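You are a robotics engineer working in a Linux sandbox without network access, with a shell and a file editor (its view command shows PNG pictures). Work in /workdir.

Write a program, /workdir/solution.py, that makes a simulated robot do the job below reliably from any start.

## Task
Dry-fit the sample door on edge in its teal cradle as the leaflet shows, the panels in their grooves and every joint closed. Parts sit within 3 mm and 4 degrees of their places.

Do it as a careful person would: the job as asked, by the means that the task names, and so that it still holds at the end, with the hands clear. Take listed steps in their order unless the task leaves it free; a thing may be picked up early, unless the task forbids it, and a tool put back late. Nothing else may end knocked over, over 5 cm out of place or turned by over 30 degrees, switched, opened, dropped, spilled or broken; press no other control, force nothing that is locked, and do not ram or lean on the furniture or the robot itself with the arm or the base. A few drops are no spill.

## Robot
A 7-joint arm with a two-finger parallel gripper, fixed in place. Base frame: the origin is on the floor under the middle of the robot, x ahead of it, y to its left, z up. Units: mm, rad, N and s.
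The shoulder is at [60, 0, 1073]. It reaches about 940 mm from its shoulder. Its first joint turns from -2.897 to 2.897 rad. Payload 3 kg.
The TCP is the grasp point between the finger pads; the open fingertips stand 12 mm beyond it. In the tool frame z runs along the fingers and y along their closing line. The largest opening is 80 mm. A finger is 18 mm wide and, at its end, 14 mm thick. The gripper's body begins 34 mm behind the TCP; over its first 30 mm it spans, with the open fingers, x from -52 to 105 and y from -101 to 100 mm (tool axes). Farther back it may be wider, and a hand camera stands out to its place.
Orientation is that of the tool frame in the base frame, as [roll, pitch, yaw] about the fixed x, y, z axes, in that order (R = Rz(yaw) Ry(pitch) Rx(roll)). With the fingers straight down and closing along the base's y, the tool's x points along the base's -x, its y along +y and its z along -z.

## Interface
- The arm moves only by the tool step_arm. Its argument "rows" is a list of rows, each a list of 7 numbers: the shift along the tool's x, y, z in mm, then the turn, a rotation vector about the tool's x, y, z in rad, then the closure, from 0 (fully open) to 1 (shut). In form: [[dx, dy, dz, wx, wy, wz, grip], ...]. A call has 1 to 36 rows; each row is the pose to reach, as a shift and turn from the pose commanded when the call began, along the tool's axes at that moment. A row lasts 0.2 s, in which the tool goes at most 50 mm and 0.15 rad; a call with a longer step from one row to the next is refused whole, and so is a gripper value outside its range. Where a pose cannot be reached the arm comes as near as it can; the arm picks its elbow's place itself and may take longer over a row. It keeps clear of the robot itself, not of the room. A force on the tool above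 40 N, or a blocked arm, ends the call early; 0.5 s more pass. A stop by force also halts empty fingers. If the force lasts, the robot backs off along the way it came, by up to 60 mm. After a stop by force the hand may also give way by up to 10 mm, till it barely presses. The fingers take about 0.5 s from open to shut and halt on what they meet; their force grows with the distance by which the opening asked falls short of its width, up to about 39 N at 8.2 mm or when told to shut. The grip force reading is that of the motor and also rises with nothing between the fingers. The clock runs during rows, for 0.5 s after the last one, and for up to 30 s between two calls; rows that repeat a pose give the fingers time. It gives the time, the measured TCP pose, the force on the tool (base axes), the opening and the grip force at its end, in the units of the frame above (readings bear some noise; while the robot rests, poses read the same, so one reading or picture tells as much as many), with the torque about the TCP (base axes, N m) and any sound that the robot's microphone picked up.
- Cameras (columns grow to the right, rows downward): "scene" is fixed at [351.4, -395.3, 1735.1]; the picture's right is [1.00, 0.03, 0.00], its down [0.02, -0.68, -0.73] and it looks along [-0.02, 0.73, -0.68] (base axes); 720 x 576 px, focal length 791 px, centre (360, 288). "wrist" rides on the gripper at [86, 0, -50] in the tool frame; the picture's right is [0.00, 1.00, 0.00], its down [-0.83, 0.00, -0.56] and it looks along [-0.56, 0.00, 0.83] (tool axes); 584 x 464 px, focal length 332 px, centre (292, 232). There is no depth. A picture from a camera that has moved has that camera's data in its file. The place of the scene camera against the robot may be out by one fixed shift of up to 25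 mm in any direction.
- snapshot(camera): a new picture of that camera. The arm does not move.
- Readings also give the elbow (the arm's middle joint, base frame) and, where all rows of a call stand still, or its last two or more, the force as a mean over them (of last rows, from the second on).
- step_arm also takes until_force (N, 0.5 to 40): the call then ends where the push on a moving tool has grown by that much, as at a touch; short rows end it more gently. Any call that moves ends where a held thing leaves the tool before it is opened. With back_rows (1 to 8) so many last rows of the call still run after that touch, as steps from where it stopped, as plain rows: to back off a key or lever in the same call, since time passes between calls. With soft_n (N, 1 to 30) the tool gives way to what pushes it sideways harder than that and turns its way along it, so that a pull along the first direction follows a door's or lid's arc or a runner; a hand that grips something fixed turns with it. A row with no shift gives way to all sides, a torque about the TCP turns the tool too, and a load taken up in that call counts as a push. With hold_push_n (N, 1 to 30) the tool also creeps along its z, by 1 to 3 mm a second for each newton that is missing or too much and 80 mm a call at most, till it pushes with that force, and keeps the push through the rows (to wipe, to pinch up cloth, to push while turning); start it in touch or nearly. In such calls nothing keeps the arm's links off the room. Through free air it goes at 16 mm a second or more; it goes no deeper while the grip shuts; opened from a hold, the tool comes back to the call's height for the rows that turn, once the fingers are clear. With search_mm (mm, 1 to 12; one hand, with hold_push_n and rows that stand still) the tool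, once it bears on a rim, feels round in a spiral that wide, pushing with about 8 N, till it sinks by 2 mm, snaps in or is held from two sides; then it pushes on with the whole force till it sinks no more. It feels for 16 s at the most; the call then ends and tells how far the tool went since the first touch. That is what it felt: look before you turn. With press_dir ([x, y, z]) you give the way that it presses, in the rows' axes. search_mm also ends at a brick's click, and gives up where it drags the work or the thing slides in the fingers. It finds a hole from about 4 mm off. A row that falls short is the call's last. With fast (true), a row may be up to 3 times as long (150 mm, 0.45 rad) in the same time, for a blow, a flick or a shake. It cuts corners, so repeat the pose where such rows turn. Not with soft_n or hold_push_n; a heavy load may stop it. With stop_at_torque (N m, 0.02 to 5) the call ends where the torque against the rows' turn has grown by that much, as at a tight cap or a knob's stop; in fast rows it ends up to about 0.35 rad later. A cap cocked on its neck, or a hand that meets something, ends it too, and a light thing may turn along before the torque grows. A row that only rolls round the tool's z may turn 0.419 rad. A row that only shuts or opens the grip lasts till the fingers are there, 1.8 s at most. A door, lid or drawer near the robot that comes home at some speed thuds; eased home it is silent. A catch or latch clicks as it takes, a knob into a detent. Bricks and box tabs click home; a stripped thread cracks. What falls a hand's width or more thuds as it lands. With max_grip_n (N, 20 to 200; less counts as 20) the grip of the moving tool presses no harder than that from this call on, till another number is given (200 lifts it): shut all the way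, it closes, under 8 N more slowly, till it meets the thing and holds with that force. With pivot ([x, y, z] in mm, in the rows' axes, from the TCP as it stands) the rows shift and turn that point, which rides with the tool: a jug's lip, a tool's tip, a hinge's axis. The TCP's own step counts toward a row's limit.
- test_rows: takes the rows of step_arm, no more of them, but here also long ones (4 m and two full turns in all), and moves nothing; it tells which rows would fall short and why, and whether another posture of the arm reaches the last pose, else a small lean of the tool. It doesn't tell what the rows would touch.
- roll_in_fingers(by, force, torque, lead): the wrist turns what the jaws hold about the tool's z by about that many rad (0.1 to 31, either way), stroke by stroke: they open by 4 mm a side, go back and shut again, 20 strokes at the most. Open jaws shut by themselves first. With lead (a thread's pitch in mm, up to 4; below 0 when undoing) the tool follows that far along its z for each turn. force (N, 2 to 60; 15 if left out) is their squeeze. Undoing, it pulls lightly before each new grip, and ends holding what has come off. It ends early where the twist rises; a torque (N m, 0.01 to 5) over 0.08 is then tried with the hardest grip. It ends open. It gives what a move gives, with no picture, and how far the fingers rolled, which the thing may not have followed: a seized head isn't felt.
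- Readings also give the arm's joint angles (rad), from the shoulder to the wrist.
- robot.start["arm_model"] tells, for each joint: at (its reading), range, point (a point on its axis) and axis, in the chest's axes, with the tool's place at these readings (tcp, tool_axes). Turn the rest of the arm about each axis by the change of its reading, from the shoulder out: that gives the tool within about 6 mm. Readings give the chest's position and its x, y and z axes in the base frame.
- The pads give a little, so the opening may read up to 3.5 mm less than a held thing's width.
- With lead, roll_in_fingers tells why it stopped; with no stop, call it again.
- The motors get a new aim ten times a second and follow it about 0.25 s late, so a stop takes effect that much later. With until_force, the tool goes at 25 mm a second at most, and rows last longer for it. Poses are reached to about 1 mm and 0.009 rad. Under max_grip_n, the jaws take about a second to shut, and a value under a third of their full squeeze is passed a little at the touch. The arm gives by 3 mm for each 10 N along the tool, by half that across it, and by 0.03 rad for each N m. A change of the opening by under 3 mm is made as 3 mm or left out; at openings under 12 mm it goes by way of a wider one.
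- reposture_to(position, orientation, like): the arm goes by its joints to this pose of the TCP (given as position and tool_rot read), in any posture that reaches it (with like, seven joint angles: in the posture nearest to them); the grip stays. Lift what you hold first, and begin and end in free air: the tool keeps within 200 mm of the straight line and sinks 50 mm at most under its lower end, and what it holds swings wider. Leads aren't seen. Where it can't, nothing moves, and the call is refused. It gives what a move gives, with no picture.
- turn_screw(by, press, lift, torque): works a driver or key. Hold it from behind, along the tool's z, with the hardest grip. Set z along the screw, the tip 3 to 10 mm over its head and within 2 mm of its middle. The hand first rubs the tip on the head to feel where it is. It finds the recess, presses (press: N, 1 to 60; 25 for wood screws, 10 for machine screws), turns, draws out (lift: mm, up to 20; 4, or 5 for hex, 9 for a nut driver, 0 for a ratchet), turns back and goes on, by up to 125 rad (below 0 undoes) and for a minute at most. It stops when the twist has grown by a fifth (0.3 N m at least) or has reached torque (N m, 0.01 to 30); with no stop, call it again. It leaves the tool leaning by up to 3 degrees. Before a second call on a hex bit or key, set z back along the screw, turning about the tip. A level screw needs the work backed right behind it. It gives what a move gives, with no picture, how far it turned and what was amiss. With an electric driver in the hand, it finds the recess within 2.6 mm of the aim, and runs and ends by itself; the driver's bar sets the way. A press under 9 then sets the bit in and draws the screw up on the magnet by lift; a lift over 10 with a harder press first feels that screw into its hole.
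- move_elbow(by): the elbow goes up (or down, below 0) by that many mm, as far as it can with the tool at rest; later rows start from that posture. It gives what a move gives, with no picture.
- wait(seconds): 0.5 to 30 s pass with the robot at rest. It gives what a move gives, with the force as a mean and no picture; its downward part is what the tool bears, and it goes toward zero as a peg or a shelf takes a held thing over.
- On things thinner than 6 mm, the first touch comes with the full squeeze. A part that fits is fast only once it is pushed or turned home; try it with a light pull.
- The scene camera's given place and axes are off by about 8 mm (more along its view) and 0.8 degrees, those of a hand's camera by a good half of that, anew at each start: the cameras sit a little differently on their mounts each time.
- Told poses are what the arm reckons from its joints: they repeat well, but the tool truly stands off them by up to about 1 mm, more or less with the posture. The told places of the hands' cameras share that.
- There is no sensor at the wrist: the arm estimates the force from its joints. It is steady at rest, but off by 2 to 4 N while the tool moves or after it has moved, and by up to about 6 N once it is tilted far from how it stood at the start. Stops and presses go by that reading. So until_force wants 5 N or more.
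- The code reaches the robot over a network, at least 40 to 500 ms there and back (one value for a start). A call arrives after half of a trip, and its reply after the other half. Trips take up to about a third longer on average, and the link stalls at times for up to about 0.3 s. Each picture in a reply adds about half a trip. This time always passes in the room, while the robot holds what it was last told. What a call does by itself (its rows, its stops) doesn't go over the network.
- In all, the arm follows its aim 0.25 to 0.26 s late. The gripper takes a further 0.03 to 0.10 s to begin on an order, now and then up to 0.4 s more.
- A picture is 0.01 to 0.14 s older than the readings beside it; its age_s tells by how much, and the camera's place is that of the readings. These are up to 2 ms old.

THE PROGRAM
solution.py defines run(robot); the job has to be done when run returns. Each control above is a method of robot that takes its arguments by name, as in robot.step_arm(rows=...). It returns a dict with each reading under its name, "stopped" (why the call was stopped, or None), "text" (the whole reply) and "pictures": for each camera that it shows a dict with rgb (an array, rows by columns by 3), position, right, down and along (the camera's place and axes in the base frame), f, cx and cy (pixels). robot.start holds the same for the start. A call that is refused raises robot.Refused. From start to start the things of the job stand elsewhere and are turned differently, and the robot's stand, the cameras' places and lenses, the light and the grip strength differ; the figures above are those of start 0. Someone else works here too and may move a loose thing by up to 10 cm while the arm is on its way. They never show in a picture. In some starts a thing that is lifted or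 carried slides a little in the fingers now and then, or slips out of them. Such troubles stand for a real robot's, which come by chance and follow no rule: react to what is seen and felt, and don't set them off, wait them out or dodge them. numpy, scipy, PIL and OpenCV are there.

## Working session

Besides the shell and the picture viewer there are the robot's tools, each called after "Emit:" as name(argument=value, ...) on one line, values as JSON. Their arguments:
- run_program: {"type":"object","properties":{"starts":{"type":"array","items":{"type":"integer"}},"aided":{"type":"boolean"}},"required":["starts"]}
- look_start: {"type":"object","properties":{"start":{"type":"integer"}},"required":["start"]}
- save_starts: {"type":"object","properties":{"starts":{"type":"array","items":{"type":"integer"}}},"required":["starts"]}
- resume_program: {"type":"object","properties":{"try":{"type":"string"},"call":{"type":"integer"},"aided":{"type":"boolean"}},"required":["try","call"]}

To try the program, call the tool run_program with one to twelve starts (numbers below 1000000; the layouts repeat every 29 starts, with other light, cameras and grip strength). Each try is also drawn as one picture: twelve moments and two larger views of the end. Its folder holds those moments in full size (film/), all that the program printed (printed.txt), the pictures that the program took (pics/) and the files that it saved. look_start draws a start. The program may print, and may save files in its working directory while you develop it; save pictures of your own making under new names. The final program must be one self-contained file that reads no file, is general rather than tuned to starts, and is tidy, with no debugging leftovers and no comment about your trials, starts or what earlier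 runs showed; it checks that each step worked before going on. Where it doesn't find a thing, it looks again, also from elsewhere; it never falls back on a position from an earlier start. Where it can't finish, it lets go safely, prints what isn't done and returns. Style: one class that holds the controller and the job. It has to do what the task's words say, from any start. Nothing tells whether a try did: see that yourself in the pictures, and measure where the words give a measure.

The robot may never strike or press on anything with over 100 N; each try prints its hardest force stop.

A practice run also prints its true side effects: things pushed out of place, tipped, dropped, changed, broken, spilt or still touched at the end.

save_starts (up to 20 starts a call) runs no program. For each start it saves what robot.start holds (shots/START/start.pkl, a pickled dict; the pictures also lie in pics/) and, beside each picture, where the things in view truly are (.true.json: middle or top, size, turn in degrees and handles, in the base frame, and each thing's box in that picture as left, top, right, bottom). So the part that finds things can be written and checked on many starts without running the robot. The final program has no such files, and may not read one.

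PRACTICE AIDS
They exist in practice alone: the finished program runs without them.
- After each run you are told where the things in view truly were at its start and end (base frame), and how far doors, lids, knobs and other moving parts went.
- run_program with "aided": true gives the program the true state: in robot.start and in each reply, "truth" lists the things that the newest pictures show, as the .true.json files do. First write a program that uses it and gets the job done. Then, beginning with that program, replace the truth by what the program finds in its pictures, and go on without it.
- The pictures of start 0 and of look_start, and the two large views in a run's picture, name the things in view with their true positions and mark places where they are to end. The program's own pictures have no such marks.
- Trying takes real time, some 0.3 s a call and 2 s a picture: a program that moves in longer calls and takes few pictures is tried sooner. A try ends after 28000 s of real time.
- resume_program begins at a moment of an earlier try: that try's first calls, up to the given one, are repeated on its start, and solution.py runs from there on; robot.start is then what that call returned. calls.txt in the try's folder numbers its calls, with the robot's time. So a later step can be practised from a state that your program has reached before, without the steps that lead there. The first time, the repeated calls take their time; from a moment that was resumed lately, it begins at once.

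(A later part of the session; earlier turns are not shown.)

View /workdir/runs/032_start222/film.png

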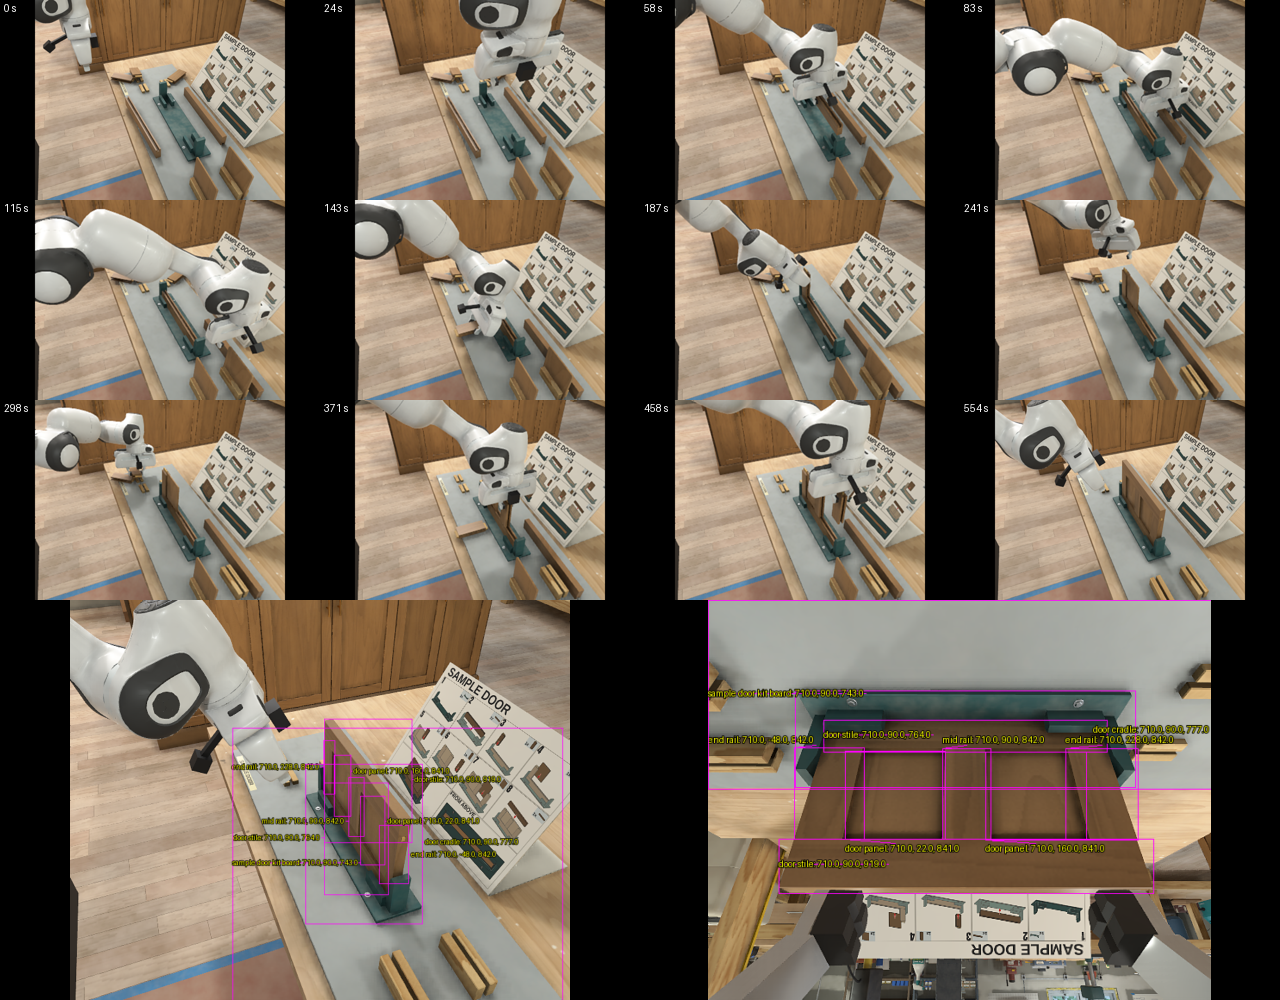

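Emit:
run_program(starts=[232,233,234,235,236,237,240,241,242,243,244,245])

```text
start 232: the program ran to its end; ended at 532 s after 258 calls; force stops 0; side effects: none; picture: runs/033_start232/film.png
truly, at the start (base frame, mm): door stile middle [329.0, 456.0, 754.0], turned -45.0 degrees; door stile middle [481.0, 608.0, 754.0], turned -45.0 degrees; end rail middle [82.0, 802.0, 741.0], turned -57.0 degrees; mid rail middle [143.0, 577.0, 741.0], turned -55.0 degrees; end rail middle [104.0, 654.0, 741.0], turned 74.0 degrees; door panel middle [580.0, 269.0, 796.0], turned -45.0 degrees; door panel middle [658.0, 346.0, 796.0], turned -45.0 degrees; door cradle middle [403.0, 530.0, 777.0], turned -45.0 degrees; sample door kit board middle [403.0, 530.0, 743.0], turned -45.0 degrees
truly, at the end (base frame, mm): door stile middle [403.0, 531.0, 764.0], turned -45.0 degrees; door stile middle [404.0, 531.0, 919.0], turned -45.0 degrees; end rail middle [501.0, 433.0, 842.0], turned 135.0 degrees; mid rail middle [403.0, 531.0, 842.0], turned -45.0 degrees; end rail middle [306.0, 628.0, 842.0], turned -45.0 degrees; door panel middle [453.0, 481.0, 841.0], turned -45.0 degrees; door panel middle [354.0, 579.0, 841.0], turned -45.0 degrees; door cradle middle [403.0, 530.0, 777.0], turned -45.0 degrees; sample door kit board middle [403.0, 530.0, 743.0], turned -45.0 degrees
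Mishap: the panel slipped out of the fingers.
The door is dry-fitted.

start 233: the program ran to its end; ended at 535 s after 284 calls; force stops 0; side effects: none; picture: runs/033_start233/film.png
truly, at the start (base frame, mm): door stile middle [363.0, 453.0, 754.0], turned -41.0 degrees; door stile middle [516.0, 643.0, 754.0], turned -45.0 degrees; end rail middle [169.0, 671.0, 741.0], turned 48.0 degrees; mid rail middle [229.0, 613.0, 741.0], turned -54.0 degrees; end rail middle [228.0, 782.0, 741.0], turned 44.0 degrees; door panel middle [615.0, 304.0, 796.0], turned -45.0 degrees; door panel middle [693.0, 382.0, 796.0], turned -45.0 degrees; door cradle middle [438.0, 566.0, 777.0], turned -45.0 degrees; sample door kit board middle [438.0, 566.0, 743.0], turned -45.0 degrees
truly, at the end (base frame, mm): door stile middle [439.0, 566.0, 764.0], turned -45.0 degrees; door stile middle [439.0, 566.0, 919.0], turned -45.0 degrees; end rail middle [341.0, 663.0, 842.0], turned -45.0 degrees; mid rail middle [438.0, 567.0, 842.0], turned 135.0 degrees; end rail middle [536.0, 469.0, 842.0], turned 135.0 degrees; door panel middle [486.0, 518.0, 841.0], turned -45.0 degrees; door panel middle [389.0, 615.0, 841.0], turned -45.0 degrees; door cradle middle [438.0, 566.0, 777.0], turned -45.0 degrees; sample door kit board middle [438.0, 566.0, 743.0], turned -45.0 degrees
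Mishap: the mid rail is no longer where it was.
Mishap: the mid rail slipped out of the fingers.
The door is dry-fitted.

start 234: the program ran to its end; ended at 455 s after 242 calls; force stops 0; side effects: none; picture: runs/033_start234/film.png
truly, at the start (base frame, mm): door stile middle [489.0, 258.0, 754.0], turned 93.0 degrees; door stile middle [720.0, 190.0, 754.0], turned -90.0 degrees; end rail middle [447.0, 531.0, 741.0], turned -76.0 degrees; mid rail middle [688.0, 518.0, 741.0], turned 77.0 degrees; end rail middle [525.0, 622.0, 741.0], turned -49.0 degrees; door panel middle [550.0, -120.0, 796.0], turned -90.0 degrees; door panel middle [660.0, -120.0, 796.0], turned -90.0 degrees; door cradle middle [610.0, 190.0, 777.0], turned -90.0 degrees; sample door kit board middle [610.0, 190.0, 743.0], turned -90.0 degrees
truly, at the end (base frame, mm): door stile middle [610.0, 190.0, 764.0], turned 90.0 degrees; door stile middle [610.0, 189.0, 919.0], turned -90.0 degrees; end rail middle [610.0, 328.0, 842.0], turned -90.0 degrees; mid rail middle [610.0, 191.0, 842.0], turned 90.0 degrees; end rail middle [610.0, 53.0, 842.0], turned 90.0 degrees; door panel middle [610.0, 260.0, 841.0], turned -90.0 degrees; door panel middle [610.0, 123.0, 841.0], turned -90.0 degrees; door cradle middle [610.0, 190.0, 777.0], turned -90.0 degrees; sample door kit board middle [610.0, 190.0, 743.0], turned -90.0 degrees
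The door is dry-fitted.

start 235: the program ran to its end; ended at 424 s after 237 calls; force stops 0; side effects: none; picture: runs/033_start235/film.png
truly, at the start (base frame, mm): door stile middle [358.0, -380.0, 754.0], turned 45.0 degrees; door stile middle [537.0, -481.0, 754.0], turned -135.0 degrees; end rail middle [677.0, -322.0, 743.0], turned 80.0 degrees; mid rail middle [501.0, -101.0, 735.0], turned -6.0 degrees; end rail middle [778.0, -279.0, 741.0], turned -173.0 degrees; door panel middle [198.0, -580.0, 796.0], turned -135.0 degrees; door panel middle [276.0, -658.0, 796.0], turned -135.0 degrees
truly, at the end (base frame, mm): door stile middle [459.0, -404.0, 764.0], turned 45.0 degrees; door stile middle [460.0, -404.0, 919.0], turned -135.0 degrees; end rail middle [362.0, -501.0, 842.0], turned 45.0 degrees; mid rail middle [461.0, -402.0, 842.0], turned -135.0 degrees; end rail middle [557.0, -306.0, 842.0], turned -135.0 degrees; door panel middle [412.0, -451.0, 841.0], turned -135.0 degrees; door panel middle [509.0, -354.0, 841.0], turned -135.0 degrees; door cradle middle [460.0, -403.0, 777.0], turned -135.0 degrees; sample door kit board middle [460.0, -403.0, 743.0], turned -135.0 degrees
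The door is dry-fitted.

start 236: the program ran to its end; ended at 413 s after 229 calls; force stops 0; side effects: none; picture: runs/033_start236/film.png
truly, at the start (base frame, mm): door stile middle [187.0, 527.0, 754.0], turned -45.0 degrees; door stile middle [339.0, 679.0, 754.0], turned -45.0 degrees; end rail middle [-6.0, 699.0, 741.0], turned -114.0 degrees; mid rail middle [-81.0, 734.0, 741.0], turned -33.0 degrees; end rail middle [103.0, 517.0, 738.0], turned -114.0 degrees; door panel middle [438.0, 339.0, 796.0], turned -45.0 degrees; door panel middle [516.0, 417.0, 796.0], turned -45.0 degrees; door cradle middle [262.0, 601.0, 777.0], turned -45.0 degrees; sample door kit board middle [262.0, 601.0, 743.0], turned -45.0 degrees
truly, at the end (base frame, mm): door stile middle [262.0, 602.0, 764.0], turned -45.0 degrees; door stile middle [262.0, 601.0, 919.0], turned -45.0 degrees; end rail middle [359.0, 504.0, 842.0], turned 135.0 degrees; mid rail middle [261.0, 602.0, 842.0], turned -45.0 degrees; end rail middle [164.0, 699.0, 842.0], turned -45.0 degrees; door panel middle [310.0, 553.0, 841.0], turned -45.0 degrees; door panel middle [212.0, 651.0, 841.0], turned -45.0 degrees; door cradle middle [262.0, 601.0, 777.0], turned -45.0 degrees; sample door kit board middle [262.0, 601.0, 743.0], turned -45.0 degrees
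The door is dry-fitted.

start 237: the program ran to its end; ended at 479 s after 264 calls; force stops 0; side effects: none; picture: runs/033_start237/film.png
truly, at the start (base frame, mm): door stile middle [478.0, 198.0, 754.0], turned 111.0 degrees; door stile middle [720.0, 190.0, 754.0], turned -90.0 degrees; end rail middle [451.0, 487.0, 741.0], turned -127.0 degrees; mid rail middle [604.0, 567.0, 741.0], turned 179.0 degrees; end rail middle [673.0, 433.0, 753.0], turned -78.0 degrees; door panel middle [550.0, -120.0, 796.0], turned -90.0 degrees; door panel middle [660.0, -120.0, 796.0], turned -90.0 degrees; door cradle middle [610.0, 190.0, 777.0], turned -90.0 degrees; sample door kit board middle [610.0, 190.0, 743.0], turned -90.0 degrees
truly, at the end (base frame, mm): door stile middle [610.0, 190.0, 764.0], turned 90.0 degrees; door stile middle [610.0, 190.0, 919.0], turned -90.0 degrees; end rail middle [610.0, 328.0, 842.0], turned -90.0 degrees; mid rail middle [610.0, 191.0, 842.0], turned -90.0 degrees; end rail middle [610.0, 52.0, 842.0], turned 90.0 degrees; door panel middle [610.0, 123.0, 841.0], turned -90.0 degrees; door panel middle [610.0, 260.0, 841.0], turned -90.0 degrees; door cradle middle [610.0, 190.0, 777.0], turned -90.0 degrees; sample door kit board middle [610.0, 190.0, 743.0], turned -90.0 degrees
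The door is dry-fitted.

start 240: the program ran to its end; ended at 626 s after 309 calls; force stops 0; side effects: none; picture: runs/033_start240/film.png
truly, at the start (base frame, mm): door stile middle [364.0, 350.0, 754.0], turned -45.0 degrees; door stile middle [516.0, 502.0, 754.0], turned -45.0 degrees; end rail middle [297.0, 653.0, 757.0], turned -7.0 degrees; mid rail middle [110.0, 607.0, 741.0], turned 47.0 degrees; end rail middle [350.0, 712.0, 741.0], turned 168.0 degrees; door panel middle [615.0, 163.0, 796.0], turned -45.0 degrees; door panel middle [693.0, 240.0, 796.0], turned -45.0 degrees; door cradle middle [438.0, 424.0, 777.0], turned -45.0 degrees
truly, at the end (base frame, mm): door stile middle [439.0, 424.0, 764.0], turned -45.0 degrees; door stile middle [439.0, 425.0, 919.0], turned -45.0 degrees; end rail middle [341.0, 522.0, 842.0], turned -45.0 degrees; mid rail middle [438.0, 425.0, 842.0], turned 135.0 degrees; end rail middle [535.0, 328.0, 842.0], turned 135.0 degrees; door panel middle [487.0, 377.0, 841.0], turned -45.0 degrees; door panel middle [390.0, 474.0, 841.0], turned -45.0 degrees; door cradle middle [438.0, 424.0, 777.0], turned -45.0 degrees; sample door kit board middle [438.0, 424.0, 743.0], turned -45.0 degrees
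Mishap: the mid rail is no longer where it was.
Mishap: the top stile slipped out of the fingers.
The door is dry-fitted.

start 241: the program ran to its end; ended at 545 s after 261 calls; force stops 0; side effects: none; picture: runs/033_start241/film.png
truly, at the start (base frame, mm): door stile middle [555.0, 190.0, 754.0], turned -90.0 degrees; door stile middle [770.0, 190.0, 754.0], turned -90.0 degrees; end rail middle [765.0, 384.0, 743.0], turned -84.0 degrees; mid rail middle [490.0, 529.0, 739.0], turned 24.0 degrees; end rail middle [502.0, 254.0, 741.0], turned 159.0 degrees; door panel middle [600.0, -120.0, 796.0], turned -90.0 degrees; door panel middle [710.0, -120.0, 796.0], turned -90.0 degrees; door cradle middle [660.0, 190.0, 777.0], turned -90.0 degrees; sample door kit board middle [660.0, 190.0, 743.0], turned -90.0 degrees
truly, at the end (base frame, mm): door stile middle [660.0, 190.0, 764.0], turned -90.0 degrees; door stile middle [661.0, 190.0, 919.0], turned -90.0 degrees; end rail middle [661.0, 52.0, 842.0], turned 90.0 degrees; mid rail middle [660.0, 190.0, 842.0], turned -91.0 degrees; end rail middle [660.0, 328.0, 842.0], turned -90.0 degrees; door panel middle [660.0, 122.0, 841.0], turned -90.0 degrees; door panel middle [660.0, 260.0, 841.0], turned -90.0 degrees; door cradle middle [660.0, 190.0, 777.0], turned -90.0 degrees; sample door kit board middle [660.0, 190.0, 743.0], turned -90.0 degrees
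Mishap: the end rail slipped out of the fingers.
The door is dry-fitted.

start 242: the program ran to its end; ended at 512 s after 299 calls; force stops 0; side effects: none; picture: runs/033_start242/film.png
truly, at the start (base frame, mm): door stile middle [293.0, 491.0, 754.0], turned -45.0 degrees; door stile middle [445.0, 643.0, 754.0], turned -45.0 degrees; end rail middle [17.0, 768.0, 741.0], turned 26.0 degrees; mid rail middle [182.0, 504.0, 737.0], turned 45.0 degrees; end rail middle [107.0, 591.0, 740.0], turned 150.0 degrees; door panel middle [544.0, 304.0, 796.0], turned -45.0 degrees; door panel middle [622.0, 382.0, 796.0], turned -45.0 degrees; door cradle middle [368.0, 566.0, 777.0], turned -45.0 degrees; sample door kit board middle [368.0, 566.0, 743.0], turned -45.0 degrees
truly, at the end (base frame, mm): door stile middle [368.0, 566.0, 764.0], turned -45.0 degrees; door stile middle [368.0, 566.0, 919.0], turned -45.0 degrees; end rail middle [465.0, 469.0, 842.0], turned 135.0 degrees; mid rail middle [367.0, 566.0, 842.0], turned -45.0 degrees; end rail middle [270.0, 664.0, 842.0], turned -45.0 degrees; door panel middle [416.0, 517.0, 841.0], turned -45.0 degrees; door panel middle [318.0, 615.0, 841.0], turned -45.0 degrees; door cradle middle [368.0, 566.0, 777.0], turned -45.0 degrees; sample door kit board middle [368.0, 566.0, 743.0], turned -45.0 degrees
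Mishap: the bottom stile slipped out of the fingers.
The door is dry-fitted.

start 243: the program ran to its end; ended at 479 s after 249 calls; force stops 0; side effects: none; picture: runs/033_start243/film.png
truly, at the start (base frame, mm): door stile middle [455.0, 140.0, 754.0], turned -90.0 degrees; door stile middle [670.0, 140.0, 754.0], turned -90.0 degrees; end rail middle [426.0, 562.0, 741.0], turned 103.0 degrees; mid rail middle [413.0, 479.0, 741.0], turned 84.0 degrees; end rail middle [416.0, 120.0, 741.0], turned -4.0 degrees; door panel middle [500.0, -170.0, 796.0], turned -90.0 degrees; door panel middle [610.0, -170.0, 796.0], turned -90.0 degrees; door cradle middle [560.0, 140.0, 777.0], turned -90.0 degrees; sample door kit board middle [560.0, 140.0, 743.0], turned -90.0 degrees; sample door leaflet middle [831.0, 108.0, 853.0], turned -91.0 degrees
truly, at the end (base frame, mm): door stile middle [560.0, 140.0, 764.0], turned -90.0 degrees; door stile middle [560.0, 139.0, 919.0], turned -90.0 degrees; end rail middle [560.0, 3.0, 842.0], turned 90.0 degrees; mid rail middle [560.0, 141.0, 842.0], turned 90.0 degrees; end rail middle [560.0, 278.0, 842.0], turned -90.0 degrees; door panel middle [560.0, 73.0, 841.0], turned -90.0 degrees; door panel middle [560.0, 210.0, 841.0], turned -90.0 degrees; door cradle middle [560.0, 140.0, 777.0], turned -90.0 degrees; sample door kit board middle [560.0, 140.0, 743.0], turned -90.0 degrees
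The door is dry-fitted.

start 244: the program ran to its end; ended at 619 s after 366 calls; force stops 0; side effects: none; picture: runs/033_start244/film.png
truly, at the start (base frame, mm): door stile middle [349.0, 419.0, 754.0], turned -40.0 degrees; door stile middle [481.0, 608.0, 754.0], turned -45.0 degrees; end rail middle [116.0, 662.0, 741.0], turned -140.0 degrees; mid rail middle [36.0, 672.0, 741.0], turned -152.0 degrees; end rail middle [153.0, 556.0, 741.0], turned -59.0 degrees; door panel middle [580.0, 269.0, 796.0], turned -45.0 degrees; door panel middle [658.0, 346.0, 796.0], turned -45.0 degrees; door cradle middle [403.0, 530.0, 777.0], turned -45.0 degrees
truly, at the end (base frame, mm): door stile middle [403.0, 531.0, 764.0], turned -45.0 degrees; door stile middle [404.0, 530.0, 919.0], turned -45.0 degrees; end rail middle [500.0, 434.0, 842.0], turned 135.0 degrees; mid rail middle [403.0, 531.0, 842.0], turned -45.0 degrees; end rail middle [306.0, 628.0, 842.0], turned -45.0 degrees; door panel middle [451.0, 482.0, 841.0], turned -45.0 degrees; door panel middle [354.0, 580.0, 841.0], turned -45.0 degrees; door cradle middle [403.0, 530.0, 777.0], turned -45.0 degrees; sample door kit board middle [403.0, 530.0, 743.0], turned -45.0 degrees
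Mishap: the end rail slipped out of the fingers.
Mishap: the end rail slipped out of the fingers.
The door is dry-fitted.

start 245: the program ran to its end; ended at 586 s after 259 calls; force stops 0; side effects: none; picture: runs/033_start245/film.png
truly, at the start (base frame, mm): door stile middle [546.0, 114.0, 754.0], turned 103.0 degrees; door stile middle [770.0, 90.0, 754.0], turned -90.0 degrees; end rail middle [775.0, 295.0, 741.0], turned 121.0 degrees; mid rail middle [671.0, 436.0, 741.0], turned -45.0 degrees; end rail middle [531.0, 356.0, 741.0], turned -180.0 degrees; door panel middle [600.0, -220.0, 796.0], turned -90.0 degrees; door panel middle [710.0, -220.0, 796.0], turned -90.0 degrees
truly, at the end (base frame, mm): door stile middle [660.0, 89.0, 764.0], turned 90.0 degrees; door stile middle [660.0, 90.0, 919.0], turned -90.0 degrees; end rail middle [660.0, -47.0, 842.0], turned 90.0 degrees; mid rail middle [660.0, 90.0, 842.0], turned -90.0 degrees; end rail middle [660.0, 228.0, 842.0], turned -90.0 degrees; door panel middle [660.0, 22.0, 841.0], turned -90.0 degrees; door panel middle [660.0, 159.0, 841.0], turned -90.0 degrees; door cradle middle [660.0, 90.0, 777.0], turned -90.0 degrees; sample door kit board middle [660.0, 90.0, 743.0], turned -90.0 degrees
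The door is dry-fitted.
```

```bash
cd /workdir && python - <<'P'
import numpy as np
R={232:((403,530,-45),[(403,531,-45),(404,531,-45),(501,433,135),(403,531,-45),(306,628,-45),(453,481,-45),(354,579,-45)]),
233:((438,566,-45),[(439,566,-45),(439,566,-45),(341,663,-45),(438,567,135),(536,469,135),(486,518,-45),(389,615,-45)]),
234:((610,190,-90),[(610,190,90),(610,189,-90),(610,328,-90),(610,191,90),(610,53,90),(610,260,-90),(610,123,-90)]),
235:((460,-403,-135),[(459,-404,45),(460,-404,-135),(362,-501,45),(461,-402,-135),(557,-306,-135),(412,-451,-135),(509,-354,-135)]),
236:((262,601,-45),[(262,602,-45),(262,601,-45),(359,504,135),(261,602,-45),(164,699,-45),(310,553,-45),(212,651,-45)]),
237:((610,190,-90),[(610,190,90),(610,190,-90),(610,328,-90),(610,191,-90),(610,52,90),(610,123,-90),(610,260,-90)]),
240:((438,424,-45),[(439,424,-45),(439,425,-45),(341,522,-45),(438,425,135),(535,328,135),(487,377,-45),(390,474,-45)]),
241:((660,190,-90),[(660,190,-90),(661,190,-90),(661,52,90),(660,190,-91),(660,328,-90),(660,122,-90),(660,260,-90)]),
242:((368,566,-45),[(368,566,-45),(368,566,-45),(465,469,135),(367,566,-45),(270,664,-45),(416,517,-45),(318,615,-45)]),
243:((560,140,-90),[(560,140,-90),(560,139,-90),(560,3,90),(560,141,90),(560,278,-90),(560,73,-90),(560,210,-90)]),
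244:((403,530,-45),[(403,531,-45),(404,530,-45),(500,434,135),(403,531,-45),(306,628,-45),(451,482,-45),(354,580,-45)]),
245:((660,90,-90),[(660,89,90),(660,90,-90),(660,-47,90),(660,90,-90),(660,228,-90),(660,22,-90),(660,159,-90)])}
for s,((x,y,a),P) in R.items():
    u=np.array([np.cos(np.radians(a)),np.sin(np.radians(a))]); v=np.array([-u[1],u[0]])
    out=[np.hypot(abs((np.array(p[:2])-(x,y))@u)-n,(np.array(p[:2])-(x,y))@v) for p,n in zip(P,(0,0,137.5,0,137.5,68.75,68.75))]
    print(s,'worst %.1f mm'%max(out),'worst turn',max(abs((p[2]-a+90)%180-90) for p in P))
P
cat runs/03[23]_*/printed.txt | sed -E 's/the (end rail|mid rail|panel|top stile|bottom stile)/PART/' | sort | uniq -c; grep -l slipped runs/03[23]_*/printed.txt | wc -l; md5sum solution.py dev/final_a.py runs/033_start245/solution.py
```

```text
232 worst 1.4 mm worst turn 0
233 worst 1.0 mm worst turn 0
234 worst 1.8 mm worst turn 0
235 worst 1.4 mm worst turn 0
236 worst 2.0 mm worst turn 0
237 worst 1.8 mm worst turn 0
240 worst 1.7 mm worst turn 0
241 worst 1.2 mm worst turn 1
242 worst 1.4 mm worst turn 0
243 worst 1.8 mm worst turn 0
244 worst 1.4 mm worst turn 0
245 worst 1.0 mm worst turn 0
      2 Mishap: PART is no longer where it was.
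     14 Mishap: PART slipped out of the fingers.
      1 Mishap: the arm did not get where it was sent.
     24 The door is dry-fitted.
10
bcfd820d437bf97ccb796e3a383ab525  solution.py
bcfd820d437bf97ccb796e3a383ab525  dev/final_a.py
bcfd820d437bf97ccb796e3a383ab525  runs/033_start245/solution.py
```

View /workdir/runs/033_start232/film.png

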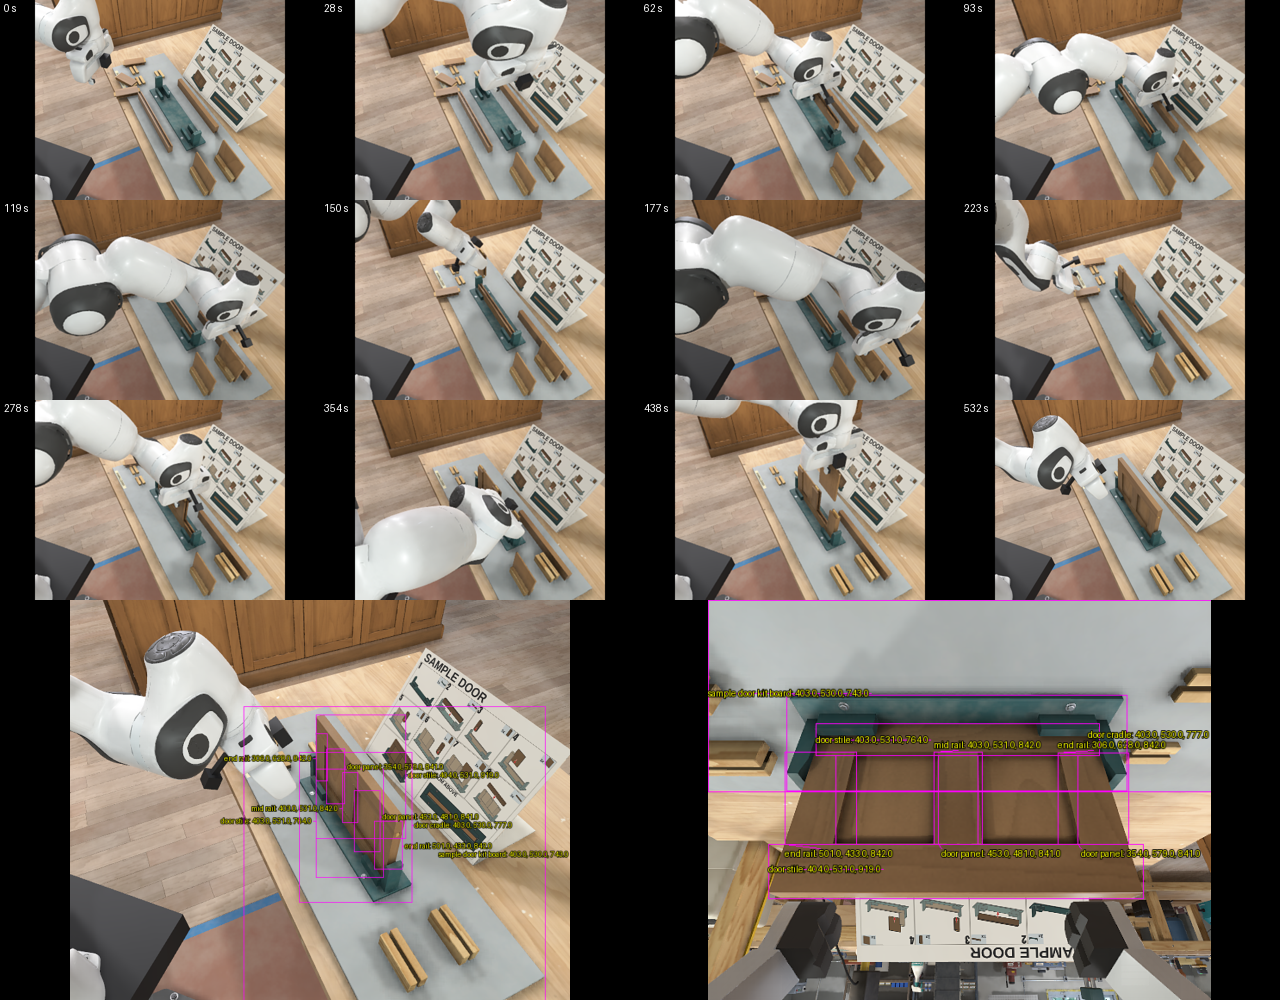

